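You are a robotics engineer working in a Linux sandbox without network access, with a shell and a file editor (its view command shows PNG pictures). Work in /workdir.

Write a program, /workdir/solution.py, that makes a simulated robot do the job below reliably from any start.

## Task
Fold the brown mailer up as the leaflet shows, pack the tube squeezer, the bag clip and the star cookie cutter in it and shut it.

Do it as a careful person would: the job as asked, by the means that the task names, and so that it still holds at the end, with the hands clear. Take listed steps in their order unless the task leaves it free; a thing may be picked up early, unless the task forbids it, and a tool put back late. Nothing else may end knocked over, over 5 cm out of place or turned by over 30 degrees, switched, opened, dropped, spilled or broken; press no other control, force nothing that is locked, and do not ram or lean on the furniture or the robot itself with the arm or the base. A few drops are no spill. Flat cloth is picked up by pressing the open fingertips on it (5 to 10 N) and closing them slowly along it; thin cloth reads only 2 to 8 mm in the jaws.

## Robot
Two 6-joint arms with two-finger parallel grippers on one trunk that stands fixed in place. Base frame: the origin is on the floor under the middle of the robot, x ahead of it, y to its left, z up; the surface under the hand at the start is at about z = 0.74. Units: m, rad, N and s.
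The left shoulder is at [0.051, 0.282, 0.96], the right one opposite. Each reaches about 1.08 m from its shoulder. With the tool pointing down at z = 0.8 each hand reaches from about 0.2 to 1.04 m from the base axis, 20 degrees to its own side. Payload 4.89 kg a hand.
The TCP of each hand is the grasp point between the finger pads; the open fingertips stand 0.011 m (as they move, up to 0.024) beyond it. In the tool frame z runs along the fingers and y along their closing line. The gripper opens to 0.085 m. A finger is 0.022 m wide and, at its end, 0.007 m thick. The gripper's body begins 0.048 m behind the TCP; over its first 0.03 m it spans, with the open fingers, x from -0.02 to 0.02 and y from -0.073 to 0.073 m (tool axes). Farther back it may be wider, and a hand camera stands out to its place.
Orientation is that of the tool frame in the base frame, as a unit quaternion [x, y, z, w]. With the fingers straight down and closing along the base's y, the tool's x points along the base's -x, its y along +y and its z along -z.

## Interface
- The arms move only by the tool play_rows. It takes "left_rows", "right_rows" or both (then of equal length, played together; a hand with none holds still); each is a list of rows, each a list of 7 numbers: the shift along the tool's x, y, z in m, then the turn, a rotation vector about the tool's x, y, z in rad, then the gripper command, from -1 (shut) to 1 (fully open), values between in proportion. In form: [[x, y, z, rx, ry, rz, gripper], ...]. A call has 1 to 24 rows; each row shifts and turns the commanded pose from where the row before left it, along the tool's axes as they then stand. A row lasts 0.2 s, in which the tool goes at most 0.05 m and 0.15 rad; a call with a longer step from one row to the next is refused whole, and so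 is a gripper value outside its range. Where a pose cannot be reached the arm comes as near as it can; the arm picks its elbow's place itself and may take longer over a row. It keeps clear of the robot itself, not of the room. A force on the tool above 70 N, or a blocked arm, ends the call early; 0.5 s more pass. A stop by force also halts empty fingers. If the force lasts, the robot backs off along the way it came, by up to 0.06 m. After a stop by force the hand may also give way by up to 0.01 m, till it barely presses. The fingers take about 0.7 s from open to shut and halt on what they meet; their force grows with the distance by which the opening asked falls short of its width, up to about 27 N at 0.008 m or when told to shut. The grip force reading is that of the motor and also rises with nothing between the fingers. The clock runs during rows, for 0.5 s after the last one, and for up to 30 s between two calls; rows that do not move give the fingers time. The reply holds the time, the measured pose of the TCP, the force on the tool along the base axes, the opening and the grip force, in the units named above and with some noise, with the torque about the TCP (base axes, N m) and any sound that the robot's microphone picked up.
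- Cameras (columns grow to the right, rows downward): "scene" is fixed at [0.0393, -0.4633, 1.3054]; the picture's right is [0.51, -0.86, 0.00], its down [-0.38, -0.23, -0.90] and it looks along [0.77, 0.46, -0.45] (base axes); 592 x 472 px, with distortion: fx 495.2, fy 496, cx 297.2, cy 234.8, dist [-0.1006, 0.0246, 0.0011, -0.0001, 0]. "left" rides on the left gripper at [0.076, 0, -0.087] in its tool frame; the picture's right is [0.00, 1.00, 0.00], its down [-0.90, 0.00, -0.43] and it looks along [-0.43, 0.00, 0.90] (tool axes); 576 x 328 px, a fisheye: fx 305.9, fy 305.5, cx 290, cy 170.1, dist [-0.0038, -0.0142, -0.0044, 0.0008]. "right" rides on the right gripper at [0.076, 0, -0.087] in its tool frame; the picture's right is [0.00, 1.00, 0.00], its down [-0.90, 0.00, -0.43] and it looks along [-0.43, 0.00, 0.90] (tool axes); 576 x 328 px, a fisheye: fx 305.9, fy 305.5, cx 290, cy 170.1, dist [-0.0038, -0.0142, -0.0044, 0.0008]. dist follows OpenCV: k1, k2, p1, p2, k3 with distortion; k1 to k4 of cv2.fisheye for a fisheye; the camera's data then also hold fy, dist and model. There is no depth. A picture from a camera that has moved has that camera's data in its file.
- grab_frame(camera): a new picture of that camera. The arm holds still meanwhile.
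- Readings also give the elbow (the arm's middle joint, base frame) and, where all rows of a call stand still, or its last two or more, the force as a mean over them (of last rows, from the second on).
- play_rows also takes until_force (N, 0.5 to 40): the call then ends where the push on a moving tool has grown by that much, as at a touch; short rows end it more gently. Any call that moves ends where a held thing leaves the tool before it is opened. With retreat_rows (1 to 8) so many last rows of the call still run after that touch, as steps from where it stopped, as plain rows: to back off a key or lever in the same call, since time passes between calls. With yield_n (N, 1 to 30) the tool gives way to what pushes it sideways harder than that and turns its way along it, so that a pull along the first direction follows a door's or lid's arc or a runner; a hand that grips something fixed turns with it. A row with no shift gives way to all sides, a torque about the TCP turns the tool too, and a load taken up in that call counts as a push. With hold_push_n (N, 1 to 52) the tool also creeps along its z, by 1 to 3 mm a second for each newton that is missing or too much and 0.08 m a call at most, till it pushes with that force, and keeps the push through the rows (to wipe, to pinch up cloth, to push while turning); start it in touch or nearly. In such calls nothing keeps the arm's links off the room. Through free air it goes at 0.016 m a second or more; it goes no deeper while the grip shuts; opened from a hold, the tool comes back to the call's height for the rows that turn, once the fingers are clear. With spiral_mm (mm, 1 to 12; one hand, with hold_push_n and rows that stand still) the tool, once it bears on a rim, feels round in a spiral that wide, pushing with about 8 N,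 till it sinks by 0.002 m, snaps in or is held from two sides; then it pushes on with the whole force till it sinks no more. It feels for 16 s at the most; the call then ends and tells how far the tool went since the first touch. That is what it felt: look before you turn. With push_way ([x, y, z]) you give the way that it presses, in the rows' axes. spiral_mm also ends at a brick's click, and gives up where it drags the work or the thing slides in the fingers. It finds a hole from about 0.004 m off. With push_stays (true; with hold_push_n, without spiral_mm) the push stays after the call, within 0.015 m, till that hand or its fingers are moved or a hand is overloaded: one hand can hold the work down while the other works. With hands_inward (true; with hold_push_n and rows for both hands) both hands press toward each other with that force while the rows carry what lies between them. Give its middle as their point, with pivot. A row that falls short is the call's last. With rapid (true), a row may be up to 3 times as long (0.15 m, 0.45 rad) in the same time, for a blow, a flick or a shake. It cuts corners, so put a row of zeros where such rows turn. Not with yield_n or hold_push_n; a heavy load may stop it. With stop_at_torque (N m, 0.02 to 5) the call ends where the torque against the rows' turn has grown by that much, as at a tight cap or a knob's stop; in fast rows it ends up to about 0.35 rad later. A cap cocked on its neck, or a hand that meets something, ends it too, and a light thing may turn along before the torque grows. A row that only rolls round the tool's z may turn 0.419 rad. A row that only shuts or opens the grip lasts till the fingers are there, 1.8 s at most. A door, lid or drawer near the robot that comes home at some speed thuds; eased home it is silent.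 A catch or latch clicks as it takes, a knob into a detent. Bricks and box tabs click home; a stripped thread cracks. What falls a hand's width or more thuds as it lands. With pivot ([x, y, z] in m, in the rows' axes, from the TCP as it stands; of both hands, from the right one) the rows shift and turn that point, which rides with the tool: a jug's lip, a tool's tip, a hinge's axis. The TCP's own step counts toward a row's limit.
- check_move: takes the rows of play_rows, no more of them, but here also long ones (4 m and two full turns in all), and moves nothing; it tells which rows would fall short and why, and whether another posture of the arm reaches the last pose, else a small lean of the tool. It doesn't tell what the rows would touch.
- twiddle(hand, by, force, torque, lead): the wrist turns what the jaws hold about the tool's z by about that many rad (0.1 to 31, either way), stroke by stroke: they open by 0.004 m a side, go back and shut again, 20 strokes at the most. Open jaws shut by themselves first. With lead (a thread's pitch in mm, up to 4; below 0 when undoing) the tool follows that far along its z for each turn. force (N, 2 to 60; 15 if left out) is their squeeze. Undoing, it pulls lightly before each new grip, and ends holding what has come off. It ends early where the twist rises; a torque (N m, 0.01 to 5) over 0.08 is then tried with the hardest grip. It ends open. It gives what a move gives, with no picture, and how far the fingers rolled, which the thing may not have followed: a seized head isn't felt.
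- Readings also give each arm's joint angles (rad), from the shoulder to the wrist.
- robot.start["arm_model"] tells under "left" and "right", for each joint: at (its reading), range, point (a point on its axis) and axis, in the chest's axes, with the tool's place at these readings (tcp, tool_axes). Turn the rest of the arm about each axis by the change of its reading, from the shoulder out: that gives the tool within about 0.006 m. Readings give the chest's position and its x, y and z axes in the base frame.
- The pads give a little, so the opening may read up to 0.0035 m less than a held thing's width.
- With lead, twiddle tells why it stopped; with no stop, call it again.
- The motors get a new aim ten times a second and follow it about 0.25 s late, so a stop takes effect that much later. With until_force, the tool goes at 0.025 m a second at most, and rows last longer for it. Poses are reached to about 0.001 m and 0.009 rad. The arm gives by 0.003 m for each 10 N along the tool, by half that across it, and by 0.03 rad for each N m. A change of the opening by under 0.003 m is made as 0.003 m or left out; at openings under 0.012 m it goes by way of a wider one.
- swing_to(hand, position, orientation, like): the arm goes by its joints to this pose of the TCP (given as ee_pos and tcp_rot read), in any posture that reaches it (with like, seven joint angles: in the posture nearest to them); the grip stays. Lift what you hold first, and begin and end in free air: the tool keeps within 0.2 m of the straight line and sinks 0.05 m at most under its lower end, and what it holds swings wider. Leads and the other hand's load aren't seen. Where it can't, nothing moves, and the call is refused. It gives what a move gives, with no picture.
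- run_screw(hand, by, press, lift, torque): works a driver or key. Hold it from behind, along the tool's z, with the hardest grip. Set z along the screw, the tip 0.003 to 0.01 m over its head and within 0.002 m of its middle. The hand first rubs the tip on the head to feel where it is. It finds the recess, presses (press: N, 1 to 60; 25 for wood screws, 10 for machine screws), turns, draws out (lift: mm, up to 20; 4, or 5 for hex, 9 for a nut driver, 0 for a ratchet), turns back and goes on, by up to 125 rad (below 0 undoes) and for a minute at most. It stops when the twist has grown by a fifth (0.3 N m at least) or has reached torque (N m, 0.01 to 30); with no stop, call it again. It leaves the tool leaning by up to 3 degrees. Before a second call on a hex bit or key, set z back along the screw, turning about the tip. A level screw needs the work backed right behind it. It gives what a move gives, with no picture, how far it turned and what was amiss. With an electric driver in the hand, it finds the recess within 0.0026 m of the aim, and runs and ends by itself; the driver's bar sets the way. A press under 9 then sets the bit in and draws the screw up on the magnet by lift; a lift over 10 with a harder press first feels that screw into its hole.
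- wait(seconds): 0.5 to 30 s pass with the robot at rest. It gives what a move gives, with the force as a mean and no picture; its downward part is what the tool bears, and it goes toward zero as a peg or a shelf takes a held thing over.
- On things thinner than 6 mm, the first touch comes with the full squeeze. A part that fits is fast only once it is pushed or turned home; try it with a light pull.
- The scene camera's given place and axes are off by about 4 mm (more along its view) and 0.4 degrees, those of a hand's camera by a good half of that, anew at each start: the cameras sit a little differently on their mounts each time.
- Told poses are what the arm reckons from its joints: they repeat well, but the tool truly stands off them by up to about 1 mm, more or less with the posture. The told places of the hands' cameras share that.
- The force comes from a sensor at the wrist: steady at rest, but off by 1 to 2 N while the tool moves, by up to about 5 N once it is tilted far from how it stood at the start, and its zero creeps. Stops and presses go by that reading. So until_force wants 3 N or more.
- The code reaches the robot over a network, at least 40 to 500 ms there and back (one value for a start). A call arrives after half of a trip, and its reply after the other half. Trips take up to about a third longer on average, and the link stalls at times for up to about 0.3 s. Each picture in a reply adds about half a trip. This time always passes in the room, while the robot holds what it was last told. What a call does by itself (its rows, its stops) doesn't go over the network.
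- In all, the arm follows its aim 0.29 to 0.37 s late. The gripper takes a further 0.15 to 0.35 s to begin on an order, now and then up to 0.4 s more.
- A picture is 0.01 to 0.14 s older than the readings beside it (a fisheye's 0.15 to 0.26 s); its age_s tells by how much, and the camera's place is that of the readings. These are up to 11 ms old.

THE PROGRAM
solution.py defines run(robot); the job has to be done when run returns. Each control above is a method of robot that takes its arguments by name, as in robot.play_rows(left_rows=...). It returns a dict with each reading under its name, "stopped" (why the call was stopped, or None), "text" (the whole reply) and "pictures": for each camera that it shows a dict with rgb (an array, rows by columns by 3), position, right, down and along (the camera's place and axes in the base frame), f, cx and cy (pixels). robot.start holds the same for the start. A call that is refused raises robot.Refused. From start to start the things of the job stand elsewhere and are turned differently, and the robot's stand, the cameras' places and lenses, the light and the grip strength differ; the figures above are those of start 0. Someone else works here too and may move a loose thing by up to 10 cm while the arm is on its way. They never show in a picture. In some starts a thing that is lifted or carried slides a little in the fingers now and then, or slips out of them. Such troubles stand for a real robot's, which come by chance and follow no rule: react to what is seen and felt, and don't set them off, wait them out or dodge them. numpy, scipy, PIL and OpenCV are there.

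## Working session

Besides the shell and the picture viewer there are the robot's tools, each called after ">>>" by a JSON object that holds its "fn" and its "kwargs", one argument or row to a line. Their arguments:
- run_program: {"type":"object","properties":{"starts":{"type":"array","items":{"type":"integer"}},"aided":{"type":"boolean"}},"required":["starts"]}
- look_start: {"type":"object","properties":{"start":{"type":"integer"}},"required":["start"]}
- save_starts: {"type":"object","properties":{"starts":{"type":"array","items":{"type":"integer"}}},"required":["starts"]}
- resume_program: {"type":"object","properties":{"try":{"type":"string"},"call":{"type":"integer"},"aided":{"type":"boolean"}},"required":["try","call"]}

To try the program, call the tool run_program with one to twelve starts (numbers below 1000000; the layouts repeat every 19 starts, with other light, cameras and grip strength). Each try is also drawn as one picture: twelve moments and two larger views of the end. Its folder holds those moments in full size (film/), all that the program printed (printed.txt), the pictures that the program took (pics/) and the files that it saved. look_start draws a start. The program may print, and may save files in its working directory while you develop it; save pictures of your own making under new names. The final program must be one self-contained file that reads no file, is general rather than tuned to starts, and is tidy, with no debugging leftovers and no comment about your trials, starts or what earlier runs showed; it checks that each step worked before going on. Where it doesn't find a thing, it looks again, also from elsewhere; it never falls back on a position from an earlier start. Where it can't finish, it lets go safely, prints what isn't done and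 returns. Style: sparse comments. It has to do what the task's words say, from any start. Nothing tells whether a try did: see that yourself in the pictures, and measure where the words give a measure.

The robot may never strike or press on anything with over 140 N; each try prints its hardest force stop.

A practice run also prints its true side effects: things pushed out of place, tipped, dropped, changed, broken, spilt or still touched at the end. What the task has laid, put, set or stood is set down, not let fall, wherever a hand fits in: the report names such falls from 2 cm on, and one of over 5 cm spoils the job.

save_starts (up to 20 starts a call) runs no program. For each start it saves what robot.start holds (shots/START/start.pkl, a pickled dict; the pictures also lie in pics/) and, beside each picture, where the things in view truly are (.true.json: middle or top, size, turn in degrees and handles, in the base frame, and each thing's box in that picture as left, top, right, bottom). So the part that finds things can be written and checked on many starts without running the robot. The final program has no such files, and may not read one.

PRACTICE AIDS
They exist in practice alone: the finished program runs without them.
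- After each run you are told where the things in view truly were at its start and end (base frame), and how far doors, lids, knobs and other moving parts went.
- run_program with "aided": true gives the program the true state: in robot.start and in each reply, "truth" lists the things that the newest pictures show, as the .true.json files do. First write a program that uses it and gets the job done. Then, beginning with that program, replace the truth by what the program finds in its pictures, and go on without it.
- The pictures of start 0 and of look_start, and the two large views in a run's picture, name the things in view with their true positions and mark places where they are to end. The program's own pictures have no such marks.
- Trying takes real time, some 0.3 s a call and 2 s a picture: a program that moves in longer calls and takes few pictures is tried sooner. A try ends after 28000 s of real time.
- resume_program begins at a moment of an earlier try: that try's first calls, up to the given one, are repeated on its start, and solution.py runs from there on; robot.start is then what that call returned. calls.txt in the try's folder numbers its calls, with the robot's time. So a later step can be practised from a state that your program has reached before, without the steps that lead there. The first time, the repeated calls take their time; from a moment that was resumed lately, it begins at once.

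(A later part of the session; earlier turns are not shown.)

>>> {"fn": "run_program", "kwargs": {
  "starts": [24,25,26,27,31,33,34,39,47],
  "aided": true
}}

```text
start 24: the program ran to its end; ended at 937 s after 442 calls; force stops 0; side effects: none; picture: runs/049_start24/film.png
truly, at the start (base frame, m): brown mailer middle [0.494, 0.082, 0.741], turned -110.0 degrees; tube squeezer middle [0.51, -0.353, 0.748], turned -133.0 degrees; brown mailer inside top [0.498, 0.081, 0.743], turned -110.0 degrees; bag clip middle [0.578, 0.367, 0.748], turned -178.0 degrees; star cookie cutter middle [0.771, 0.164, 0.748], turned 139.0 degrees; brown mailer left inner wall middle [0.561, 0.264, 0.741], turned to -0.0 degrees (shut 90.0, open 0.0); brown mailer left wall top middle [0.55, 0.232, 0.741], turned to -0.0 degrees (shut 90.0, open 0.0); leaflet middle [0.811, -0.285, 0.873], turned -100.0 degrees; brown mailer left outer wall middle [0.538, 0.2, 0.741], turned to -0.0 degrees (shut 90.0, open 0.0); brown mailer left front ear middle [0.457, 0.216, 0.741], turned to -0.0 degrees (shut 90.0, open 0.0); brown mailer left back ear middle [0.61, 0.16, 0.741], turned to 0.0 degrees (shut 90.0, open 0.0); brown mailer right lid wing middle [0.612, -0.073, 0.741], turned to 0.0 degrees (shut 90.0, open 0.0); brown mailer right back ear middle [0.532, -0.051, 0.741], turned to 0.0 degrees (shut 90.0, open 0.0); brown mailer left lid wing middle [0.685, 0.124, 0.741], turned to 0.0 degrees (shut 90.0, open 0.0); brown mailer tuck flap middle [0.722, -0.001, 0.741], turned to -0.0 degrees (shut 90.0, open 0.0); brown mailer right inner wall middle [0.428, -0.1, 0.741], turned to -0.0 degrees (shut 90.0, open 0.0)
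truly, at the end (base frame, m): brown mailer left wall top middle [0.488, 0.211, 0.805], turned to 87.4 degrees (shut 90.0, open 0.0); brown mailer right wall top middle [0.486, 0.031, 0.804], turned to 93.5 degrees (shut 90.0, open 0.0); brown mailer left lid wing middle [0.489, 0.2, 0.779], turned to 98.6 degrees (shut 90.0, open 0.0); brown mailer right lid wing middle [0.488, 0.042, 0.779], turned to 98.1 degrees (shut 90.0, open 0.0); brown mailer left outer wall middle [0.488, 0.215, 0.773], turned to 89.6 degrees (shut 90.0, open 0.0); brown mailer left inner wall middle [0.488, 0.208, 0.774], turned to 92.0 degrees (shut 90.0, open 0.0); brown mailer right outer wall middle [0.486, 0.028, 0.773], turned to 89.6 degrees (shut 90.0, open 0.0); brown mailer right inner wall middle [0.486, 0.035, 0.773], turned to 85.8 degrees (shut 90.0, open 0.0); brown mailer lid middle [0.487, 0.121, 0.802], turned to 91.5 degrees (shut 90.0, open 0.0); brown mailer back wall middle [0.538, 0.121, 0.773], turned to 91.1 degrees (shut 90.0, open 0.0); brown mailer front wall middle [0.435, 0.122, 0.773], turned to 89.2 degrees (shut 90.0, open 0.0); leaflet middle [0.811, -0.285, 0.873], turned -100.0 degrees
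truly, parts that move: brown mailer left inner wall turns from 90 (shut) to 0 (open) degrees: -0 at the start, -0 to 120.5 on the way, 92 at the end; brown mailer left wall top turns from 90 (shut) to 0 (open) degrees: -0 at the start, -0 to 88.2 on the way, 87.4 at the end; brown mailer left outer wall turns from 90 (shut) to 0 (open) degrees: -0 at the start, -0 to 90.4 on the way, 89.6 at the end; brown mailer left front ear turns from 90 (shut) to 0 (open) degrees: -0 at the start, -23.2 to 153.3 on the way, 89.4 at the end; brown mailer left back ear turns from 90 (shut) to 0 (open) degrees: 0 at the start, -27.7 to 148.2 on the way, 89.5 at the end; brown mailer right lid wing turns from 90 (shut) to 0 (open) degrees: 0 at the start, 0 to 167 on the way, 98.1 at the end; brown mailer right back ear turns from 90 (shut) to 0 (open) degrees: 0 at the start, -27.7 to 149.2 on the way, 90 at the end; brown mailer left lid wing turns from 90 (shut) to 0 (open) degrees: 0 at the start, -0.1 to 167.8 on the way, 98.6 at the end
end 442 936.3

start 25: the program ran to its end; ended at 1163 s after 455 calls; force stops 0; side effects: none; picture: runs/049_start25/film.png
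truly, at the start (base frame, m): brown mailer middle [0.696, 0.016, 0.741], turned -83.0 degrees; tube squeezer middle [0.569, -0.184, 0.748], turned 91.0 degrees; brown mailer inside top [0.7, 0.017, 0.743], turned -83.0 degrees; bag clip middle [0.828, 0.282, 0.748], turned 165.0 degrees; star cookie cutter middle [0.693, 0.47, 0.748], turned -11.0 degrees; brown mailer right inner wall middle [0.72, -0.176, 0.741], turned to -0.0 degrees (shut 90.0, open 0.0); brown mailer right wall top middle [0.716, -0.142, 0.741], turned to -0.0 degrees (shut 90.0, open 0.0); brown mailer right front ear middle [0.629, -0.105, 0.741], turned to -0.0 degrees (shut 90.0, open 0.0); brown mailer right outer wall middle [0.711, -0.108, 0.741], turned to -0.0 degrees (shut 90.0, open 0.0); brown mailer right back ear middle [0.791, -0.085, 0.741], turned to 0.0 degrees (shut 90.0, open 0.0); brown mailer front wall middle [0.614, 0.006, 0.741], turned to 0.0 degrees (shut 90.0, open 0.0); brown mailer left inner wall middle [0.671, 0.209, 0.741], turned to -0.0 degrees (shut 90.0, open 0.0); brown mailer right lid wing middle [0.872, -0.067, 0.741], turned to 0.0 degrees (shut 90.0, open 0.0); brown mailer back wall middle [0.778, 0.027, 0.741], turned to -0.0 degrees (shut 90.0, open 0.0); brown mailer left wall top middle [0.676, 0.175, 0.741], turned to -0.0 degrees (shut 90.0, open 0.0); leaflet middle [0.984, -0.301, 0.873], turned -97.0 degrees
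truly, at the end (base frame, m): brown mailer left wall top middle [0.618, 0.212, 0.804], turned to 91.2 degrees (shut 90.0, open 0.0); brown mailer right wall top middle [0.612, 0.032, 0.804], turned to 93.3 degrees (shut 90.0, open 0.0); brown mailer left lid wing middle [0.619, 0.2, 0.78], turned to 99.3 degrees (shut 90.0, open 0.0); brown mailer right lid wing middle [0.614, 0.044, 0.779], turned to 98.7 degrees (shut 90.0, open 0.0); brown mailer left outer wall middle [0.618, 0.216, 0.773], turned to 89.6 degrees (shut 90.0, open 0.0); brown mailer left inner wall middle [0.618, 0.208, 0.774], turned to 88.2 degrees (shut 90.0, open 0.0); brown mailer right outer wall middle [0.612, 0.029, 0.773], turned to 89.6 degrees (shut 90.0, open 0.0); brown mailer right inner wall middle [0.612, 0.036, 0.773], turned to 86.0 degrees (shut 90.0, open 0.0); brown mailer lid middle [0.615, 0.122, 0.802], turned to 91.5 degrees (shut 90.0, open 0.0); brown mailer back wall middle [0.666, 0.12, 0.773], turned to 91.1 degrees (shut 90.0, open 0.0); brown mailer front wall middle [0.563, 0.124, 0.773], turned to 89.2 degrees (shut 90.0, open 0.0)
truly, parts that move: brown mailer right inner wall turns from 90 (shut) to 0 (open) degrees: -0 at the start, -0 to 120.8 on the way, 86 at the end; brown mailer right wall top turns from 90 (shut) to 0 (open) degrees: -0 at the start, -0 to 94.7 on the way, 93.3 at the end; brown mailer right front ear turns from 90 (shut) to 0 (open) degrees: -0 at the start, -21.4 to 150 on the way, 89.4 at the end; brown mailer right outer wall turns from 90 (shut) to 0 (open) degrees: -0 at the start, -0 to 90.4 on the way, 89.6 at the end; brown mailer right back ear turns from 90 (shut) to 0 (open) degrees: 0 at the start, -27.9 to 150.3 on the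 way, 90 at the end; brown mailer front wall turns from 90 (shut) to 0 (open) degrees: 0 at the start, 0 to 144.2 on the way, 89.2 at the end; brown mailer left inner wall turns from 90 (shut) to 0 (open) degrees: -0 at the start, -0 to 120.8 on the way, 88.2 at the end; brown mailer right lid wing turns from 90 (shut) to 0 (open) degrees: 0 at the start, 0 to 167.2 on the way, 98.7 at the end
end 455 1160.3

start 26: the program ran to its end; ended at 975 s after 451 calls; force stops 0; side effects: none; picture: runs/049_start26/film.png
truly, at the start (base frame, m): brown mailer middle [0.629, 0.033, 0.741], turned 118.0 degrees; tube squeezer middle [0.529, -0.361, 0.748], turned -150.0 degrees; brown mailer inside top [0.625, 0.031, 0.743], turned 118.0 degrees; bag clip middle [0.487, 0.232, 0.748], turned -147.0 degrees; star cookie cutter middle [0.487, 0.339, 0.748], turned 162.0 degrees; brown mailer right front ear middle [0.648, 0.171, 0.741], turned to -0.0 degrees (shut 90.0, open 0.0); brown mailer right inner wall middle [0.538, 0.204, 0.741], turned to -0.0 degrees (shut 90.0, open 0.0); brown mailer right wall top middle [0.554, 0.174, 0.741], turned to -0.0 degrees (shut 90.0, open 0.0); brown mailer right outer wall middle [0.57, 0.144, 0.741], turned to -0.0 degrees (shut 90.0, open 0.0); brown mailer front wall middle [0.702, 0.072, 0.741], turned to 0.0 degrees (shut 90.0, open 0.0); brown mailer left back ear middle [0.609, -0.105, 0.741], turned to 0.0 degrees (shut 90.0, open 0.0); brown mailer left lid wing middle [0.533, -0.137, 0.741], turned to 0.0 degrees (shut 90.0, open 0.0); brown mailer left inner wall middle [0.719, -0.138, 0.741], turned to -0.0 degrees (shut 90.0, open 0.0); brown mailer left wall top middle [0.704, -0.108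, 0.741], turned to -0.0 degrees (shut 90.0, open 0.0); brown mailer right back ear middle [0.504, 0.094, 0.741], turned to 0.0 degrees (shut 90.0, open 0.0); brown mailer left outer wall middle [0.687, -0.077, 0.741], turned to -0.0 degrees (shut 90.0, open 0.0)
truly, at the end (base frame, m): brown mailer middle [0.488, 0.124, 0.741], turned -92.0 degrees; brown mailer left wall top middle [0.491, 0.214, 0.805], turned to 87.6 degrees (shut 90.0, open 0.0); brown mailer right wall top middle [0.486, 0.034, 0.804], turned to 93.5 degrees (shut 90.0, open 0.0); brown mailer left lid wing middle [0.492, 0.203, 0.779], turned to 98.5 degrees (shut 90.0, open 0.0); brown mailer right lid wing middle [0.487, 0.046, 0.779], turned to 98.6 degrees (shut 90.0, open 0.0); brown mailer left outer wall middle [0.491, 0.218, 0.773], turned to 89.6 degrees (shut 90.0, open 0.0); brown mailer left inner wall middle [0.491, 0.211, 0.774], turned to 91.7 degrees (shut 90.0, open 0.0); brown mailer right outer wall middle [0.485, 0.031, 0.773], turned to 89.6 degrees (shut 90.0, open 0.0); brown mailer right inner wall middle [0.486, 0.038, 0.773], turned to 85.8 degrees (shut 90.0, open 0.0); brown mailer lid middle [0.489, 0.124, 0.802], turned to 91.5 degrees (shut 90.0, open 0.0); brown mailer back wall middle [0.539, 0.123, 0.773], turned to 91.1 degrees (shut 90.0, open 0.0); brown mailer tuck flap middle [0.439, 0.126, 0.772], turned to 88.1 degrees (shut 90.0, open 0.0); brown mailer front wall middle [0.436, 0.126, 0.773], turned to 89.2 degrees (shut 90.0, open 0.0)
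truly, parts that move: brown mailer right front ear turns from 90 (shut) to 0 (open) degrees: -0 at the start, -24.6 to 150.5 on the way, 89.4 at the end; brown mailer right inner wall turns from 90 (shut) to 0 (open) degrees: -0 at the start, -0 to 120.3 on the way, 85.8 at the end; brown mailer right wall top turns from 90 (shut) to 0 (open) degrees: -0 at the start, -0.1 to 94.6 on the way, 93.5 at the end; brown mailer right outer wall turns from 90 (shut) to 0 (open) degrees: -0 at the start, -0 to 90.4 on the way, 89.6 at the end; brown mailer front wall turns from 90 (shut) to 0 (open) degrees: 0 at the start, 0 to 145.3 on the way, 89.2 at the end; brown mailer left back ear turns from 90 (shut) to 0 (open) degrees: 0 at the start, -27.9 to 148.8 on the way, 89.5 at the end; brown mailer left lid wing turns from 90 (shut) to 0 (open) degrees: 0 at the start, -0.4 to 167.6 on the way, 98.5 at the end; brown mailer left inner wall turns from 90 (shut) to 0 (open) degrees: -0 at the start, -0 to 120.8 on the way, 91.7 at the end
end 451 974.3

start 27: the program ran to its end; ended at 1050 s after 448 calls; force stops 0; side effects: none; picture: runs/049_start27/film.png
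truly, at the start (base frame, m): brown mailer middle [0.548, -0.023, 0.741], turned -93.0 degrees; tube squeezer middle [0.465, -0.336, 0.748], turned -26.0 degrees; brown mailer inside top [0.552, -0.024, 0.743], turned -93.0 degrees; bag clip middle [0.684, 0.178, 0.748], turned -75.0 degrees; star cookie cutter middle [0.411, 0.117, 0.748], turned 159.0 degrees; brown mailer left inner wall middle [0.56, 0.17, 0.741], turned to -0.0 degrees (shut 90.0, open 0.0); brown mailer left wall top middle [0.557, 0.136, 0.741], turned to -0.0 degrees (shut 90.0, open 0.0); brown mailer left back ear middle [0.636, 0.084, 0.741], turned to 0.0 degrees (shut 90.0, open 0.0); brown mailer left outer wall middle [0.555, 0.101, 0.741], turned to -0.0 degrees (shut 90.0, open 0.0); brown mailer right inner wall middle [0.536, -0.217, 0.741], turned to -0.0 degrees (shut 90.0, open 0.0); brown mailer left lid wing middle [0.718, 0.072, 0.741], turned to 0.0 degrees (shut 90.0, open 0.0); brown mailer right wall top middle [0.538, -0.183, 0.741], turned to -0.0 degrees (shut 90.0, open 0.0); brown mailer right outer wall middle [0.54, -0.148, 0.741], turned to -0.0 degrees (shut 90.0, open 0.0); brown mailer left front ear middle [0.473, 0.094, 0.741], turned to -0.0 degrees (shut 90.0, open 0.0); brown mailer right back ear middle [0.622, -0.141, 0.741], turned to 0.0 degrees (shut 90.0, open 0.0); brown mailer right front ear middle [0.46, -0.131, 0.741], turned to -0.0 degrees (shut 90.0, open 0.0)
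truly, at the end (base frame, m): brown mailer left wall top middle [0.489, 0.213, 0.805], turned to 86.3 degrees (shut 90.0, open 0.0); brown mailer right wall top middle [0.489, 0.033, 0.804], turned to 93.4 degrees (shut 90.0, open 0.0); brown mailer left lid wing middle [0.49, 0.201, 0.779], turned to 98.9 degrees (shut 90.0, open 0.0); brown mailer right lid wing middle [0.491, 0.044, 0.779], turned to 98.7 degrees (shut 90.0, open 0.0); brown mailer left outer wall middle [0.489, 0.216, 0.773], turned to 89.6 degrees (shut 90.0, open 0.0); brown mailer left inner wall middle [0.489, 0.209, 0.774], turned to 93.0 degrees (shut 90.0, open 0.0); brown mailer right outer wall middle [0.489, 0.029, 0.773], turned to 89.6 degrees (shut 90.0, open 0.0); brown mailer right inner wall middle [0.489, 0.036, 0.773], turned to 86.0 degrees (shut 90.0, open 0.0); brown mailer lid middle [0.489, 0.123, 0.802], turned to 91.5 degrees (shut 90.0, open 0.0); brown mailer back wall middle [0.54, 0.123, 0.773], turned to 91.1 degrees (shut 90.0, open 0.0); brown mailer tuck flap middle [0.44, 0.123, 0.772], turned to 88.1 degrees (shut 90.0, open 0.0); brown mailer front wall middle [0.437, 0.123, 0.773], turned to 89.3 degrees (shut 90.0, open 0.0)
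truly, parts that move: brown mailer left inner wall turns from 90 (shut) to 0 (open) degrees: -0 at the start, -0 to 119.7 on the way, 93 at the end; brown mailer left wall top turns from 90 (shut) to 0 (open) degrees: -0 at the start, -0 to 87.3 on the way, 86.3 at the end; brown mailer left back ear turns from 90 (shut) to 0 (open) degrees: 0 at the start, -25.3 to 150.1 on the way, 89.5 at the end; brown mailer left outer wall turns from 90 (shut) to 0 (open) degrees: -0 at the start, -0 to 90.4 on the way, 89.6 at the end; brown mailer right inner wall turns from 90 (shut) to 0 (open) degrees: -0 at the start, -0 to 121.3 on the way, 86 at the end; brown mailer left lid wing turns from 90 (shut) to 0 (open) degrees: 0 at the start, -0.1 to 167.9 on the way, 98.9 at the end; brown mailer right wall top turns from 90 (shut) to 0 (open) degrees: -0 at the start, -0.3 to 94.6 on the way, 93.4 at the end; brown mailer right outer wall turns from 90 (shut) to 0 (open) degrees: -0 at the start, -0 to 90.4 on the way, 89.6 at the end
end 448 1048.3

start 31: the program ran to its end; ended at 906 s after 430 calls; force stops 0; side effects: none; picture: runs/049_start31/film.png
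truly, at the start (base frame, m): brown mailer middle [0.67, -0.006, 0.741], turned -9.0 degrees; tube squeezer middle [0.583, -0.348, 0.748], turned -159.0 degrees; brown mailer inside top [0.671, -0.002, 0.743], turned -9.0 degrees; bag clip middle [0.635, 0.315, 0.748], turned 16.0 degrees; star cookie cutter middle [0.488, 0.187, 0.748], turned -64.0 degrees; brown mailer tuck flap middle [0.71, 0.233, 0.741], turned to -0.0 degrees (shut 90.0, open 0.0); brown mailer lid middle [0.697, 0.156, 0.741], turned to -0.0 degrees (shut 90.0, open 0.0); brown mailer left lid wing middle [0.593, 0.173, 0.741], turned to 0.0 degrees (shut 90.0, open 0.0); brown mailer right lid wing middle [0.801, 0.139, 0.741], turned to 0.0 degrees (shut 90.0, open 0.0); brown mailer back wall middle [0.684, 0.076, 0.741], turned to -0.0 degrees (shut 90.0, open 0.0); brown mailer left front ear middle [0.546, -0.068, 0.741], turned to -0.0 degrees (shut 90.0, open 0.0); brown mailer left back ear middle [0.573, 0.093, 0.741], turned to 0.0 degrees (shut 90.0, open 0.0); brown mailer front wall middle [0.657, -0.087, 0.741], turned to 0.0 degrees (shut 90.0, open 0.0); brown mailer right back ear middle [0.795, 0.056, 0.741], turned to 0.0 degrees (shut 90.0, open 0.0); brown mailer left outer wall middle [0.547, 0.014, 0.741], turned to -0.0 degrees (shut 90.0, open 0.0); brown mailer right front ear middle [0.768, -0.105, 0.741], turned to -0.0 degrees (shut 90.0, open 0.0)
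truly, at the end (base frame, m): brown mailer middle [0.523, 0.124, 0.741], turned -87.0 degrees; brown mailer right wall top middle [0.527, 0.034, 0.804], turned to 92.8 degrees (shut 90.0, open 0.0); brown mailer left wall top middle [0.519, 0.214, 0.805], turned to 86.2 degrees (shut 90.0, open 0.0); brown mailer right lid wing middle [0.528, 0.046, 0.779], turned to 98.5 degrees (shut 90.0, open 0.0); brown mailer left lid wing middle [0.521, 0.203, 0.779], turned to 98.5 degrees (shut 90.0, open 0.0); brown mailer right outer wall middle [0.527, 0.031, 0.773], turned to 89.6 degrees (shut 90.0, open 0.0); brown mailer right inner wall middle [0.526, 0.038, 0.774], turned to 86.5 degrees (shut 90.0, open 0.0); brown mailer left outer wall middle [0.518, 0.218, 0.773], turned to 89.6 degrees (shut 90.0, open 0.0); brown mailer left inner wall middle [0.519, 0.21, 0.774], turned to 93.1 degrees (shut 90.0, open 0.0); brown mailer lid middle [0.523, 0.124, 0.802], turned to 91.5 degrees (shut 90.0, open 0.0); brown mailer back wall middle [0.573, 0.126, 0.773], turned to 91.1 degrees (shut 90.0, open 0.0); brown mailer front wall middle [0.471, 0.122, 0.773], turned to 89.2 degrees (shut 90.0, open 0.0)
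truly, parts that move: brown mailer tuck flap turns from 90 (shut) to 0 (open) degrees: -0 at the start, -0 to 113.6 on the way, 88.1 at the end; brown mailer lid turns from 90 (shut) to 0 (open) degrees: -0 at the start, -75.9 to 91.5 on the way, 91.5 at the end; brown mailer left lid wing turns from 90 (shut) to 0 (open) degrees: 0 at the start, -0.2 to 167.6 on the way, 98.5 at the end; brown mailer right lid wing turns from 90 (shut) to 0 (open) degrees: 0 at the start, 0 to 167.6 on the way, 98.5 at the end; brown mailer back wall turns from 90 (shut) to 0 (open) degrees: -0 at the start, -0 to 146.7 on the way, 91.1 at the end; brown mailer left front ear turns from 90 (shut) to 0 (open) degrees: -0 at the start, -23.1 to 151.6 on the way, 89.4 at the end; brown mailer left back ear turns from 90 (shut) to 0 (open) degrees: 0 at the start, -27.9 to 149.7 on the way, 89.5 at the end; brown mailer front wall turns from 90 (shut) to 0 (open) degrees: 0 at the start, 0 to 144.8 on the way, 89.2 at the end
end 430 905.5

start 33: the program ran to its end; ended at 1156 s after 476 calls; force stops 0; side effects: none; picture: runs/049_start33/film.png
truly, at the start (base frame, m): brown mailer middle [0.5, -0.061, 0.741], turned -141.0 degrees; tube squeezer middle [0.458, -0.422, 0.748], turned 104.0 degrees; brown mailer inside top [0.502, -0.064, 0.743], turned -141.0 degrees; bag clip middle [0.661, 0.201, 0.748], turned 145.0 degrees; star cookie cutter middle [0.466, 0.252, 0.748], turned -73.0 degrees; brown mailer tuck flap middle [0.651, -0.25, 0.741], turned to -0.0 degrees (shut 90.0, open 0.0); brown mailer right lid wing middle [0.521, -0.255, 0.741], turned to 0.0 degrees (shut 90.0, open 0.0); brown mailer lid middle [0.603, -0.189, 0.741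], turned to -0.0 degrees (shut 90.0, open 0.0); leaflet middle [0.896, -0.311, 0.873], turned -98.0 degrees; brown mailer left front ear middle [0.536, 0.073, 0.741], turned to -0.0 degrees (shut 90.0, open 0.0); brown mailer left lid wing middle [0.684, -0.123, 0.741], turned to 0.0 degrees (shut 90.0, open 0.0); brown mailer right back ear middle [0.463, -0.195, 0.741], turned to 0.0 degrees (shut 90.0, open 0.0); brown mailer back wall middle [0.552, -0.126, 0.741], turned to -0.0 degrees (shut 90.0, open 0.0); brown mailer left inner wall middle [0.651, 0.06, 0.741], turned to -0.0 degrees (shut 90.0, open 0.0); brown mailer left wall top middle [0.624, 0.039, 0.741], turned to -0.0 degrees (shut 90.0, open 0.0); brown mailer left outer wall middle [0.597, 0.017, 0.741], turned to -0.0 degrees (shut 90.0, open 0.0)
truly, at the end (base frame, m): brown mailer left wall top middle [0.49, 0.21, 0.805], turned to 86.3 degrees (shut 90.0, open 0.0); brown mailer right wall top middle [0.486, 0.03, 0.804], turned to 93.2 degrees (shut 90.0, open 0.0); brown mailer left lid wing middle [0.491, 0.198, 0.779], turned to 99.1 degrees (shut 90.0, open 0.0); brown mailer right lid wing middle [0.487, 0.041, 0.779], turned to 98.8 degrees (shut 90.0, open 0.0); brown mailer left outer wall middle [0.49, 0.213, 0.773], turned to 89.6 degrees (shut 90.0, open 0.0); brown mailer left inner wall middle [0.49, 0.206, 0.774], turned to 93.0 degrees (shut 90.0, open 0.0); brown mailer right outer wall middle [0.485, 0.026, 0.773], turned to 89.6 degrees (shut 90.0, open 0.0); brown mailer right inner wall middle [0.486, 0.033, 0.773], turned to 86.2 degrees (shut 90.0, open 0.0); brown mailer lid middle [0.488, 0.12, 0.802], turned to 91.5 degrees (shut 90.0, open 0.0); brown mailer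 back wall middle [0.539, 0.119, 0.773], turned to 91.1 degrees (shut 90.0, open 0.0); brown mailer front wall middle [0.436, 0.121, 0.773], turned to 89.2 degrees (shut 90.0, open 0.0)
truly, parts that move: brown mailer tuck flap turns from 90 (shut) to 0 (open) degrees: -0 at the start, -0 to 114.4 on the way, 88.1 at the end; brown mailer right lid wing turns from 90 (shut) to 0 (open) degrees: 0 at the start, 0 to 167.7 on the way, 98.8 at the end; brown mailer lid turns from 90 (shut) to 0 (open) degrees: -0 at the start, -76.7 to 91.5 on the way, 91.5 at the end; brown mailer left front ear turns from 90 (shut) to 0 (open) degrees: -0 at the start, -23.6 to 154.1 on the way, 89.4 at the end; brown mailer left lid wing turns from 90 (shut) to 0 (open) degrees: 0 at the start, -0.1 to 168 on the way, 99.1 at the end; brown mailer right back ear turns from 90 (shut) to 0 (open) degrees: 0 at the start, -29.2 to 150.2 on the way, 90 at the end; brown mailer back wall turns from 90 (shut) to 0 (open) degrees: -0 at the start, -0 to 147.4 on the way, 91.1 at the end; brown mailer left inner wall turns from 90 (shut) to 0 (open) degrees: -0 at the start, -0 to 121.7 on the way, 93 at the end
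end 476 1154.8

start 34: the program ran to its end; ended at 933 s after 451 calls; force stops 0; side effects: none; picture: runs/049_start34/film.png
truly, at the start (base frame, m): brown mailer middle [0.812, 0.021, 0.741], turned 104.0 degrees; tube squeezer middle [0.576, -0.439, 0.748], turned 58.0 degrees; brown mailer inside top [0.808, 0.02, 0.743], turned 104.0 degrees; bag clip middle [0.748, 0.333, 0.748], turned -84.0 degrees; star cookie cutter middle [0.564, 0.279, 0.748], turned 115.0 degrees; brown mailer right inner wall middle [0.765, 0.209, 0.741], turned to -0.0 degrees (shut 90.0, open 0.0); brown mailer right wall top middle [0.773, 0.176, 0.741], turned to -0.0 degrees (shut 90.0, open 0.0); brown mailer left lid wing middle [0.678, -0.121, 0.741], turned to 0.0 degrees (shut 90.0, open 0.0); brown mailer right back ear middle [0.705, 0.11, 0.741], turned to 0.0 degrees (shut 90.0, open 0.0); brown mailer right outer wall middle [0.781, 0.142, 0.741], turned to -0.0 degrees (shut 90.0, open 0.0); brown mailer right lid wing middle [0.627, 0.083, 0.741], turned to 0.0 degrees (shut 90.0, open 0.0); brown mailer left back ear middle [0.76, -0.108, 0.741], turned to 0.0 degrees (shut 90.0, open 0.0); brown mailer left inner wall middle [0.859, -0.167, 0.741], turned to -0.0 degrees (shut 90.0, open 0.0); brown mailer left wall top middle [0.851, -0.134, 0.741], turned to -0.0 degrees (shut 90.0, open 0.0); brown mailer right front ear middle [0.864, 0.15, 0.741], turned to -0.0 degrees (shut 90.0, open 0.0); brown mailer tuck flap middle [0.577, -0.038, 0.741], turned to -0.0 degrees (shut 90.0, open 0.0)
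truly, at the end (base frame, m): brown mailer left wall top middle [0.567, 0.213, 0.805], turned to 83.6 degrees (shut 90.0, open 0.0); brown mailer right wall top middle [0.567, 0.033, 0.804], turned to 92.8 degrees (shut 90.0, open 0.0); brown mailer left lid wing middle [0.569, 0.201, 0.779], turned to 98.4 degrees (shut 90.0, open 0.0); brown mailer right lid wing middle [0.568, 0.044, 0.779], turned to 98.4 degrees (shut 90.0, open 0.0); brown mailer left outer wall middle [0.567, 0.216, 0.773], turned to 89.6 degrees (shut 90.0, open 0.0); brown mailer left inner wall middle [0.567, 0.209, 0.775], turned to 95.7 degrees (shut 90.0, open 0.0); brown mailer right outer wall middle [0.567, 0.029, 0.773], turned to 89.6 degrees (shut 90.0, open 0.0); brown mailer right inner wall middle [0.567, 0.036, 0.774], turned to 86.6 degrees (shut 90.0, open 0.0); brown mailer lid middle [0.567, 0.123, 0.802], turned to 91.5 degrees (shut 90.0, open 0.0); brown mailer back wall middle [0.618, 0.123, 0.773], turned to 91.1 degrees (shut 90.0, open 0.0); brown mailer front wall middle [0.515, 0.123, 0.773], turned to 89.3 degrees (shut 90.0, open 0.0)
truly, parts that move: brown mailer right inner wall turns from 90 (shut) to 0 (open) degrees: -0 at the start, -0 to 122.4 on the way, 86.6 at the end; brown mailer right wall top turns from 90 (shut) to 0 (open) degrees: -0 at the start, -0 to 93.1 on the way, 92.8 at the end; brown mailer left lid wing turns from 90 (shut) to 0 (open) degrees: 0 at the start, 0 to 167.5 on the way, 98.4 at the end; brown mailer right back ear turns from 90 (shut) to 0 (open) degrees: 0 at the start, -27.9 to 149.9 on the way, 90.3 at the end; brown mailer right outer wall turns from 90 (shut) to 0 (open) degrees: -0 at the start, -0.1 to 90.4 on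 the way, 89.6 at the end; brown mailer right lid wing turns from 90 (shut) to 0 (open) degrees: 0 at the start, 0 to 167.6 on the way, 98.4 at the end; brown mailer left back ear turns from 90 (shut) to 0 (open) degrees: 0 at the start, -27.9 to 149.5 on the way, 89.5 at the end; brown mailer left inner wall turns from 90 (shut) to 0 (open) degrees: -0 at the start, -0 to 120.5 on the way, 95.7 at the end
end 451 932.5

start 39: the program ran to its end; ended at 970 s after 444 calls; force stops 0; side effects: none; picture: runs/049_start39/film.png
truly, at the start (base frame, m): brown mailer middle [0.62, -0.101, 0.741], turned 35.0 degrees; tube squeezer middle [0.498, -0.389, 0.748], turned -64.0 degrees; brown mailer inside top [0.617, -0.098, 0.743], turned 35.0 degrees; bag clip middle [0.554, 0.353, 0.748], turned 174.0 degrees; star cookie cutter middle [0.583, 0.205, 0.748], turned -36.0 degrees; brown mailer right lid wing middle [0.611, 0.094, 0.741], turned to 0.0 degrees (shut 90.0, open 0.0); brown mailer left front ear middle [0.574, -0.232, 0.741], turned to -0.0 degrees (shut 90.0, open 0.0); brown mailer right back ear middle [0.665, 0.03, 0.741], turned to 0.0 degrees (shut 90.0, open 0.0); brown mailer front wall middle [0.667, -0.169, 0.741], turned to 0.0 degrees (shut 90.0, open 0.0); brown mailer tuck flap middle [0.481, 0.097, 0.741], turned to -0.0 degrees (shut 90.0, open 0.0); brown mailer lid middle [0.525, 0.034, 0.741], turned to -0.0 degrees (shut 90.0, open 0.0); brown mailer left outer wall middle [0.517, -0.173, 0.741], turned to -0.0 degrees (shut 90.0, open 0.0); brown mailer left wall top middle [0.489, -0.193, 0.741], turned to -0.0 degrees (shut 90.0, open 0.0); brown mailer left inner wall middle [0.461, -0.212, 0.741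], turned to -0.0 degrees (shut 90.0, open 0.0); brown mailer right front ear middle [0.759, -0.103, 0.741], turned to -0.0 degrees (shut 90.0, open 0.0); brown mailer back wall middle [0.572, -0.033, 0.741], turned to -0.0 degrees (shut 90.0, open 0.0)
truly, at the end (base frame, m): brown mailer left wall top middle [0.515, 0.211, 0.805], turned to 85.1 degrees (shut 90.0, open 0.0); brown mailer right wall top middle [0.511, 0.03, 0.804], turned to 93.4 degrees (shut 90.0, open 0.0); brown mailer left lid wing middle [0.516, 0.199, 0.779], turned to 98.6 degrees (shut 90.0, open 0.0); brown mailer right lid wing middle [0.513, 0.042, 0.779], turned to 99.5 degrees (shut 90.0, open 0.0); brown mailer left outer wall middle [0.515, 0.214, 0.773], turned to 89.6 degrees (shut 90.0, open 0.0); brown mailer left inner wall middle [0.515, 0.207, 0.774], turned to 94.2 degrees (shut 90.0, open 0.0); brown mailer right outer wall middle [0.511, 0.027, 0.773], turned to 89.6 degrees (shut 90.0, open 0.0); brown mailer right inner wall middle [0.511, 0.034, 0.773], turned to 85.9 degrees (shut 90.0, open 0.0); brown mailer lid middle [0.513, 0.121, 0.802], turned to 91.5 degrees (shut 90.0, open 0.0); brown mailer back wall middle [0.564, 0.12, 0.773], turned to 91.1 degrees (shut 90.0, open 0.0); brown mailer tuck flap middle [0.464, 0.121, 0.772], turned to 88.1 degrees (shut 90.0, open 0.0); brown mailer front wall middle [0.461, 0.122, 0.773], turned to 89.2 degrees (shut 90.0, open 0.0)
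truly, parts that move: brown mailer right lid wing turns from 90 (shut) to 0 (open) degrees: 0 at the start, 0 to 168.2 on the way, 99.5 at the end; brown mailer left front ear turns from 90 (shut) to 0 (open) degrees: -0 at the start, -25.1 to 154.3 on the way, 89.4 at the end; brown mailer right back ear turns from 90 (shut) to 0 (open) degrees: 0 at the start, -27 to 148.9 on the way, 90 at the end; brown mailer front wall turns from 90 (shut) to 0 (open) degrees: 0 at the start, 0 to 145.5 on the way, 89.2 at the end; brown mailer tuck flap turns from 90 (shut) to 0 (open) degrees: -0 at the start, -0.2 to 114.3 on the way, 88.1 at the end; brown mailer lid turns from 90 (shut) to 0 (open) degrees: -0 at the start, -75.5 to 91.5 on the way, 91.5 at the end; brown mailer left outer wall turns from 90 (shut) to 0 (open) degrees: -0 at the start, -0 to 90.4 on the way, 89.6 at the end; brown mailer left wall top turns from 90 (shut) to 0 (open) degrees: -0 at the start, -0.1 to 85.9 on the way, 85.1 at the end
end 444 968.8

start 47: the program ran to its end; ended at 970 s after 463 calls; force stops 1, the hardest at 70 N; side effects: none; picture: runs/049_start47/film.png
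truly, at the start (base frame, m): brown mailer middle [0.701, 0.119, 0.741], turned 143.0 degrees; tube squeezer middle [0.616, -0.274, 0.748], turned 8.0 degrees; brown mailer inside top [0.699, 0.116, 0.743], turned 143.0 degrees; bag clip middle [0.861, 0.299, 0.748], turned -26.0 degrees; star cookie cutter middle [0.541, 0.358, 0.748], turned -160.0 degrees; brown mailer tuck flap middle [0.554, -0.073, 0.741], turned to -0.0 degrees (shut 90.0, open 0.0); brown mailer lid middle [0.601, -0.012, 0.741], turned to -0.0 degrees (shut 90.0, open 0.0); brown mailer left lid wing middle [0.685, -0.075, 0.741], turned to 0.0 degrees (shut 90.0, open 0.0); brown mailer right inner wall middle [0.547, 0.237, 0.741], turned to -0.0 degrees (shut 90.0, open 0.0); brown mailer right lid wing middle [0.518, 0.052, 0.741], turned to 0.0 degrees (shut 90.0, open 0.0); brown mailer back wall middle [0.651, 0.053, 0.741], turned to -0.0 degrees (shut 90.0, open 0.0); brown mailer right wall top middle [0.574, 0.216, 0.741], turned to -0.0 degrees (shut 90.0, open 0.0); brown mailer left back ear middle [0.741, -0.014, 0.741], turned to 0.0 degrees (shut 90.0, open 0.0); brown mailer right front ear middle [0.661, 0.252, 0.741], turned to -0.0 degrees (shut 90.0, open 0.0); brown mailer right outer wall middle [0.601, 0.195, 0.741], turned to -0.0 degrees (shut 90.0, open 0.0); brown mailer right back ear middle [0.562, 0.123, 0.741], turned to 0.0 degrees (shut 90.0, open 0.0)
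truly, at the end (base frame, m): brown mailer left wall top middle [0.515, 0.213, 0.805], turned to 85.1 degrees (shut 90.0, open 0.0); brown mailer right wall top middle [0.518, 0.032, 0.804], turned to 92.9 degrees (shut 90.0, open 0.0); brown mailer left lid wing middle [0.516, 0.201, 0.779], turned to 98.6 degrees (shut 90.0, open 0.0); brown mailer right lid wing middle [0.519, 0.044, 0.779], turned to 98.4 degrees (shut 90.0, open 0.0); brown mailer left outer wall middle [0.515, 0.216, 0.773], turned to 89.6 degrees (shut 90.0, open 0.0); brown mailer left inner wall middle [0.515, 0.209, 0.774], turned to 94.3 degrees (shut 90.0, open 0.0); brown mailer right outer wall middle [0.518, 0.029, 0.773], turned to 89.6 degrees (shut 90.0, open 0.0); brown mailer right inner wall middle [0.518, 0.036, 0.774], turned to 86.4 degrees (shut 90.0, open 0.0); brown mailer lid middle [0.516, 0.122, 0.802], turned to 91.5 degrees (shut 90.0, open 0.0); brown mailer back wall middle [0.567, 0.123, 0.773], turned to 91.1 degrees (shut 90.0, open 0.0); brown mailer front wall middle [0.464, 0.122, 0.773], turned to 89.3 degrees (shut 90.0, open 0.0)
truly, parts that move: brown mailer tuck flap turns from 90 (shut) to 0 (open) degrees: -0 at the start, -0 to 114.1 on the way, 88.1 at the end; brown mailer lid turns from 90 (shut) to 0 (open) degrees: -0 at the start, -75.7 to 91.5 on the way, 91.5 at the end; brown mailer left lid wing turns from 90 (shut) to 0 (open) degrees: 0 at the start, -0.1 to 168 on the way, 98.6 at the end; brown mailer right inner wall turns from 90 (shut) to 0 (open) degrees: -0 at the start, -0 to 124 on the way, 86.4 at the end; brown mailer right lid wing turns from 90 (shut) to 0 (open) degrees: 0 at the start, 0 to 167.5 on the way, 98.4 at the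 end; brown mailer back wall turns from 90 (shut) to 0 (open) degrees: -0 at the start, -0 to 146.7 on the way, 91.1 at the end; brown mailer right wall top turns from 90 (shut) to 0 (open) degrees: -0 at the start, -0.2 to 94.5 on the way, 92.9 at the end; brown mailer left back ear turns from 90 (shut) to 0 (open) degrees: 0 at the start, -27.9 to 150.6 on the way, 89.5 at the end
end 463 969.0
```

```bash
cd /workdir; grep -n -B7 -A5 'NOTE.*force\|NOTE.*70' runs/049_start47/log.txt | grep -v 'grew\|grown' | cut -c1-230 | head -40; for r in runs/049_*; do echo "$(basename $r): drags $(grep -c 'drag:.*' $r/log.txt) lid $(grep 'lower_lid' $r/log.txt | grep -o 'F\[[^]]*\] w[0-9]*\( back=[0-9]*\)* lid=[0-9]*' | sed 's/ back=[0-9]*//' | tr '\n' '|') BAD $(grep -c BAD $r/log.txt)"; done; grep -n 'fold_wing' runs/049_start24/log.txt | cut -c1-150 | head -8
```

```text
45-40 68s bring:907<park l[ -2.3   0.  105.4] F[-1  0  0] w55
46-  miss 0.07
47-SPOT 41 v012 star cookie cutter ok at[608.8 523.9]35 err[-1.9  3.9]0.0
48-43 76s travel:711<watch l[673.6 222.3 259.2] F[-1  0  0] w85 r[674.  -56.8 259.8] F[0 0 0] w85
49-LOOK 45 v013 ok miss[0.023, 0.016] cpu0.1 at[702.2 119.3]143.0 err[-0.7 -0.9]0.0
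50-47 81s travel:711<drag l[550.3 233.7  12.5] F[0 0 0] w0 r[741.2 -11.7  12.3] F[0 0 0] w0
51-48 83s drag:974<lay_across l[551.1 234.4   2.9] F[-4  0 12] w0 r[741.9 -11.    2.1] F[-1 -1  5] w0
52:  NOTE 53 ['stopped in row 13 (left hand): the force on the tool passed its limit at 70 N (the readings are from after the stop); the commanded pose is now the measured one']
53-53 108s drag:975<lay_across l[589.  339.7   3.2] F[ 0 -1  4] w0 r[537.   34.1   2.4] F[-1  0  1] w0 mailer@613,130,100
54-54 109s drag:976<lay_across l[588.4 339.8  43. ] F[ 0  0 -1] w0 r[537.9  33.7  41.5] F[0 0 1] w0
55-55 114s travel:711<watch l[560.6 285.4 259. ] F[-1  0  0] w85 r[560.3   5.6 259.6] F[1 1 0] w85
56-LOOK 57 v014 ok miss[0.021, 0.017] cpu0.1 at[614.6 130.1]100.4 err[-0.2 -1.6]0.4
57-59 116s travel:711<watch l[569.2 262.5 260.9] F[-1  0  0] w85 r[569.1 -18.7 259.8] F[1 0 0] w85
--
283-352 752s grasp:876<put_in r[ 0.1 -0.1 27.9] F[0 0 0] w56
284-353 754s grasp:877<put_in r[ 0.2 -0.2  3.6] F[0 0 0] w56
285-354 757s grasp:880<put_in r[-0.  -0.2  3.3] F[0 0 1] w34
286-355 762s bring:900<put_in r[ 0.7  0.3 75.7] F[0 1 0] w34 squeezer@522,112,1
287-  miss 0.16
288-SPOT 356 v043 tube squeezer ok at[525.6 112.5]1 err[3.6 0.4]-0.5
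289-357 766s bring:904<put_in r[-1.5  0.3 16.6] F[0 0 0] w34 squeezer@520,112,1
290:  NOTE 358 ["stopped in row 7 (right hand): the force on the tool changed by as much as was asked; the commanded pose now lies on the row's line, as far along as the tool got"]
291-358 768s set_down:916<bring r[-1.3  0.8  6.2] F[0 1 0] w34
292-359 769s set_down:917<bring r[-1.8  0.3  5.3] F[0 0 0] w41
293-360 771s bring:907<put_in r[ -1.9   0.2 104.6] F[0 0 0] w41
294-  miss 0.21
295-SPOT 361 v044 tube squeezer ok at[522.2 112.7]1 err[2.2 0.7]0.4
--
318-382 809s grasp:876<put_in l[ 0.3  0.1 28.7] F[ 0  0 -1] w42
319-383 811s grasp:877<put_in l[0.2 0.2 3.6] F[0 0 0] w42
320-384 813s grasp:880<put_in l[0.3 0.2 3.9] F[0 0 0] w18
321-385 818s bring:900<put_in l[ 0.3  0.1 75.5] F[ 0  0 -1] w18 clip@520,141,2
322-  miss 0.18
323-SPOT 386 v050 bag clip ok at[524.3 140.4]1 err[ 4.3 -0.7]-0.7
324-387 822s bring:904<put_in l[-1.5  0.3 17.2] F[ 0  0 -1] w18 clip@518,141,2
325:  NOTE 388 ["stopped in row 7 (left hand): the force on the tool changed by as much as was asked; the commanded pose now lies on the row's line, as far along as the tool got"]
326-388 824s set_down:916<bring l[-1.3 -0.1  6.9] F[0 0 0] w18
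327-389 826s set_down:917<bring l[-1.3 -0.1  7.5] F[0 0 0] w27
328-390 828s bring:907<put_in l[ -1.9   0.3 105.4] F[ 0  0 -1] w27
329-  miss 0.17
049_start24: drags 6 lid F[-1 -1  9] w62 lid=53|F[ 1 -1 11] w63 lid=65|F[0 1 7] w68 lid=71|F[0 1 7] w74 lid=76|F[-1  1  8] w74 lid=89| BAD 0
049_start25: drags 6 lid F[-1 -3  5] w62 lid=57|F[ 0 -1 10] w64 lid=64|F[0 2 5] w69 lid=72|F[0 1 4] w74 lid=77|F[-1  1  6] w74 lid=89| BAD 0
049_start26: drags 6 lid F[ 3 -4  3] w61 lid=57|F[0 0 9] w64 lid=63|F[0 1 6] w68 lid=72|F[0 1 5] w74 lid=76|F[0 1 6] w75 lid=88| BAD 0
049_start27: drags 6 lid F[-1 -1  7] w62 lid=54|F[-2  0 10] w64 lid=62|F[-2  0  8] w70 lid=69|F[-1  0  5] w75 lid=76|F[-1  1  8] w75 lid=87| BAD 0
049_start31: drags 3 lid F[ 0 -3  6] w62 lid=55|F[ 1 -1 10] w64 lid=62|F[-1  1  7] w69 lid=70|F[0 0 4] w75 lid=77|F[-1  0  6] w76 lid=87| BAD 0
049_start33: drags 9 lid F[0 2 5] w61 lid=54|F[-1 -1 11] w61 lid=65|F[0 1 5] w68 lid=73|F[-1  3  5] w74 lid=76|F[0 1 7] w74 lid=91| BAD 0
049_start34: drags 6 lid F[-2 -2  4] w61 lid=57|F[0 0 9] w64 lid=63|F[-2  2  6] w69 lid=70|F[-2  0  4] w75 lid=76|F[0 1 7] w76 lid=86| BAD 0
049_start39: drags 6 lid F[1 0 8] w64 lid=63|F[0 1 4] w69 lid=70|F[-1  0  3] w75 lid=76|F[1 2 5] w75 lid=85| BAD 0
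049_start47: drags 9 lid F[-1 -3  2] w62 lid=62|F[-1 -1 10] w63 lid=65|F[0 0 8] w68 lid=70|F[-1  1  5] w75 lid=76|F[-1  1  6] w75 lid=88| BAD 0
250:304 665s fold_wing:635<fold_wing r[123.4  94.8  66.8] F[0 1 0] w0
251:305 670s fold_wing:636<fold_wing r[62.  70.7 88.8] F[ 1 -1  1] w0 back=90 lid=-51 rw=167
252:307 679s fold_wing:638<fold_wing r[141.5  70.2  89.6] F[0 0 0] w0 lid=-45 rw=98
253:308 680s release:1032<fold_wing l[-32.7  -4.2   7.2] F[0 1 0] w0
254:309 682s release:1033<fold_wing l[-32.7  -4.5 117.4] F[0 0 1] w0
264:322 702s fold_wing:635<fold_wing l[-122.7   94.7   66. ] F[1 2 0] w0
265:323 708s fold_wing:636<fold_wing l[-62.7  72.3  88. ] F[ 0 -1  2] w0 lid=-51 lw=168
266:325 716s fold_wing:638<fold_wing l[-142.1   70.9   88.6] F[1 0 1] w0 lw=99
```

```bash
cd /workdir; grep -H -B2 -A2 'passed its limit' runs/0*/log.txt | grep 'drag\|limit' | sed 's/runs.//; s/.log.txt//; s/(the readings.*//' | cut -c1-210; echo; grep -h 'drag:' runs/04[4-7]*/log.txt | cut -c1-150 | head -30; cat runs/049_start47/calls.txt | sed -n 46,56p | cut -c1-200
```

```text
035_start1-35 62s travel:704<drag l[516.3 119.8  12.5] F[0 0 0] w0 r[ 629.5 -195.1   12. ] F[1 0 0] w0
035_start1-36 64s drag:960<lay_across l[515.  120.3   2.8] F[-3  1 13] w0 r[ 629.  -196.     2.6] F[-2 -1 11] w0
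035_start1:  NOTE 37 ['stops so far: 1, the hardest at 70 N', 'stopped in row 21 (left hand): the force on the tool passed its limit at 70 N 
035_start1-37 68s drag:961<lay_across l[499.7 336.4  -0.2] F[1 0 1] w0 r[588.6  13.7   3. ] F[0 0 1] w0 mailer@594,59,33
035_start9-35 61s travel:704<drag l[551.5 233.4  12. ] F[0 1 0] w0 r[741.7 -10.9  11.8] F[1 0 0] w0
035_start9-36 63s drag:960<lay_across l[551.5 233.3   2.5] F[-2 -1 14] w0 r[741.6 -10.8   3.6] F[-1 -1 11] w0
035_start9:  NOTE 37 ['stops so far: 1, the hardest at 70 N', 'stopped in row 14 (left hand): the force on the tool passed its limit at 70 N 
035_start9-37 66s drag:961<lay_across l[449.3 306.8   2.9] F[-1  1  3] w0 r[620.7  49.5   4. ] F[ 0 -1  2] w0 mailer@610,166,138
035_start9-48 86s drag:960<lay_across l[470.1 293.4   2.6] F[-4  3 14] w0 r[640.1  32.4   3.3] F[-1 -2 12] w0
035_start9:  NOTE 49 ['stops so far: 2, the hardest at 70 N', 'stopped in row 6 (left hand): the force on the tool passed its limit at 70 N 
035_start9-49 88s drag:961<lay_across l[458.5 313.1   2.7] F[0 0 1] w0 r[616.3  45.    3.9] F[1 0 0] w0 mailer@595,175,135
035_start9-60 108s drag:960<lay_across l[463.  309.4   2.3] F[-3  0 17] w0 r[730.3  40.    3.7] F[-3 -3 12] w0
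035_start9:  NOTE 61 ['stops so far: 3, the hardest at 70 N', 'stopped in row 8 (left hand): the force on the tool passed its limit at 70 N 
035_start9-61 110s drag:961<lay_across l[505.4 332.7   3. ] F[0 1 2] w0 r[694.2   5.7   4.2] F[1 0 0] w0 mailer@597,169,123
036_start9:  NOTE 54 ['stops so far: 2, the hardest at 70 N', 'stopped in row 1 (left hand): the force on the tool passed its limit at 70 N 
043_start28-56 109s travel:708<drag l[547.3 232.8  12.3] F[1 0 0] w0 r[741.1 -11.9  11.5] F[-1  1  0] w0
043_start28-57 111s drag:969<lay_across l[548.4 233.4   2.4] F[-3  1 13] w0 r[740.7 -12.2   2.5] F[0 0 9] w0
043_start28:  NOTE 59 ['stopped in row 10 (left hand): the force on the tool passed its limit at 70 N 
043_start28-59 119s drag:970<lay_across l[506.1 335.2   2.5] F[-1 -1  5] w0 r[581.1  33.7   2.7] F[-1  0  1] w0 mailer@608,152,123
043_start28-60 122s drag:971<lay_across l[640.2 322.   39.1] F[0 0 0] w0 r[500.5  45.6  39.6] F[0 0 0] w0
049_start47-47 81s travel:711<drag l[550.3 233.7  12.5] F[0 0 0] w0 r[741.2 -11.7  12.3] F[0 0 0] w0
049_start47-48 83s drag:974<lay_across l[551.1 234.4   2.9] F[-4  0 12] w0 r[741.9 -11.    2.1] F[-1 -1  5] w0
049_start47:  NOTE 53 ['stopped in row 13 (left hand): the force on the tool passed its limit at 70 N 
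049_start47-53 108s drag:975<lay_across l[589.  339.7   3.2] F[ 0 -1  4] w0 r[537.   34.1   2.4] F[-1  0  1] w0 mailer@613,130,100
049_start47-54 109s drag:976<lay_across l[588.4 339.8  43. ] F[ 0  0 -1] w0 r[537.9  33.7  41.5] F[0 0 1] w0

62 114s drag:969<_go l[548.7 232.7   2.3] F[-3  1 10] w0 r[740.2 -12.    2.7] F[-2  0  6] w0
64 123s drag:970<_go l[446.3 304.7   2.6] F[0 1 1] w0 r[616.5  47.1   2.9] F[0 0 0] w0 mailer@607,167,138
65 124s drag:971<_go l[445.3 305.4  42.1] F[0 0 0] w0 r[616.3  46.8  42.5] F[0 0 0] w0
71 139s drag:969<_go l[463.5 291.    2.7] F[-2  1  9] w0 r[636.4  33.8   2.5] F[-2  0  7] w0
72 142s drag:970<_go l[450.4 308.6   2.8] F[0 0 1] w0 r[614.4  46.1   2.8] F[-1  1  0] w0 mailer@591,178,137
73 143s drag:971<_go l[450.7 308.9  42.5] F[0 0 0] w0 r[614.8  46.   42.1] F[0 0 0] w0
79 158s drag:969<_go l[452.  306.8   2.4] F[-3  1 12] w0 r[617.1  42.4   2.3] F[-1  0  7] w0
80 161s drag:970<_go l[476.4 324.4   2.8] F[0 0 1] w0 r[599.2  39.3   2.7] F[-1  0  1] w0 mailer@594,175,128
81 162s drag:971<_go l[476.  324.   42.1] F[0 0 0] w0 r[598.8  39.1  42.4] F[-1  0  1] w0
62 114s drag:969<_go l[548.1 232.7   2.3] F[-3  2 10] w0 r[740.1 -12.1   2.7] F[-2  0  7] w0
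65 130s drag:970<_go l[465.5 319.    2.7] F[0 0 1] w0 r[604.9  42.6   2.5] F[0 0 2] w0 mailer@610,163,132
66 131s drag:971<_go l[464.8 318.7  42.4] F[0 0 0] w0 r[604.7  42.1  42.1] F[0 0 0] w0
72 145s drag:969<_go l[481.7 301.9   2.5] F[-2  0 11] w0 r[737.1  21.8   2.6] F[-3  1  6] w0
73 151s drag:970<_go l[491.7 329.9   2.6] F[0 0 2] w0 r[699.3  12.8   2.8] F[0 0 0] w0 mailer@600,169,124
74 153s drag:971<_go l[491.1 330.1  42.2] F[0 0 0] w0 r[698.6  12.6  42.2] F[0 1 0] w0
80 167s drag:969<_go l[491.1 323.7   2.5] F[-2  0 10] w0 r[708.   11.3   2.4] F[-2 -1  8] w0
81 170s drag:970<_go l[496.  331.6   2.7] F[0 0 1] w0 r[694.3   8.    2.7] F[0 0 1] w0 mailer@598,170,122
82 172s drag:971<_go l[496.3 331.7  42.3] F[0 0 0] w0 r[694.4   8.4  42.1] F[0 0 0] w0
46 75.8 s grab_frame
47 81.0 s play_rows
48 82.9 s play_rows
49 88.4 s play_rows
50 93.9 s play_rows
51 99.4 s play_rows
52 104.9 s play_rows
53 107.9 s play_rows
54 109.2 s play_rows
55 114.1 s play_rows
56 114.2 s grab_frame
```

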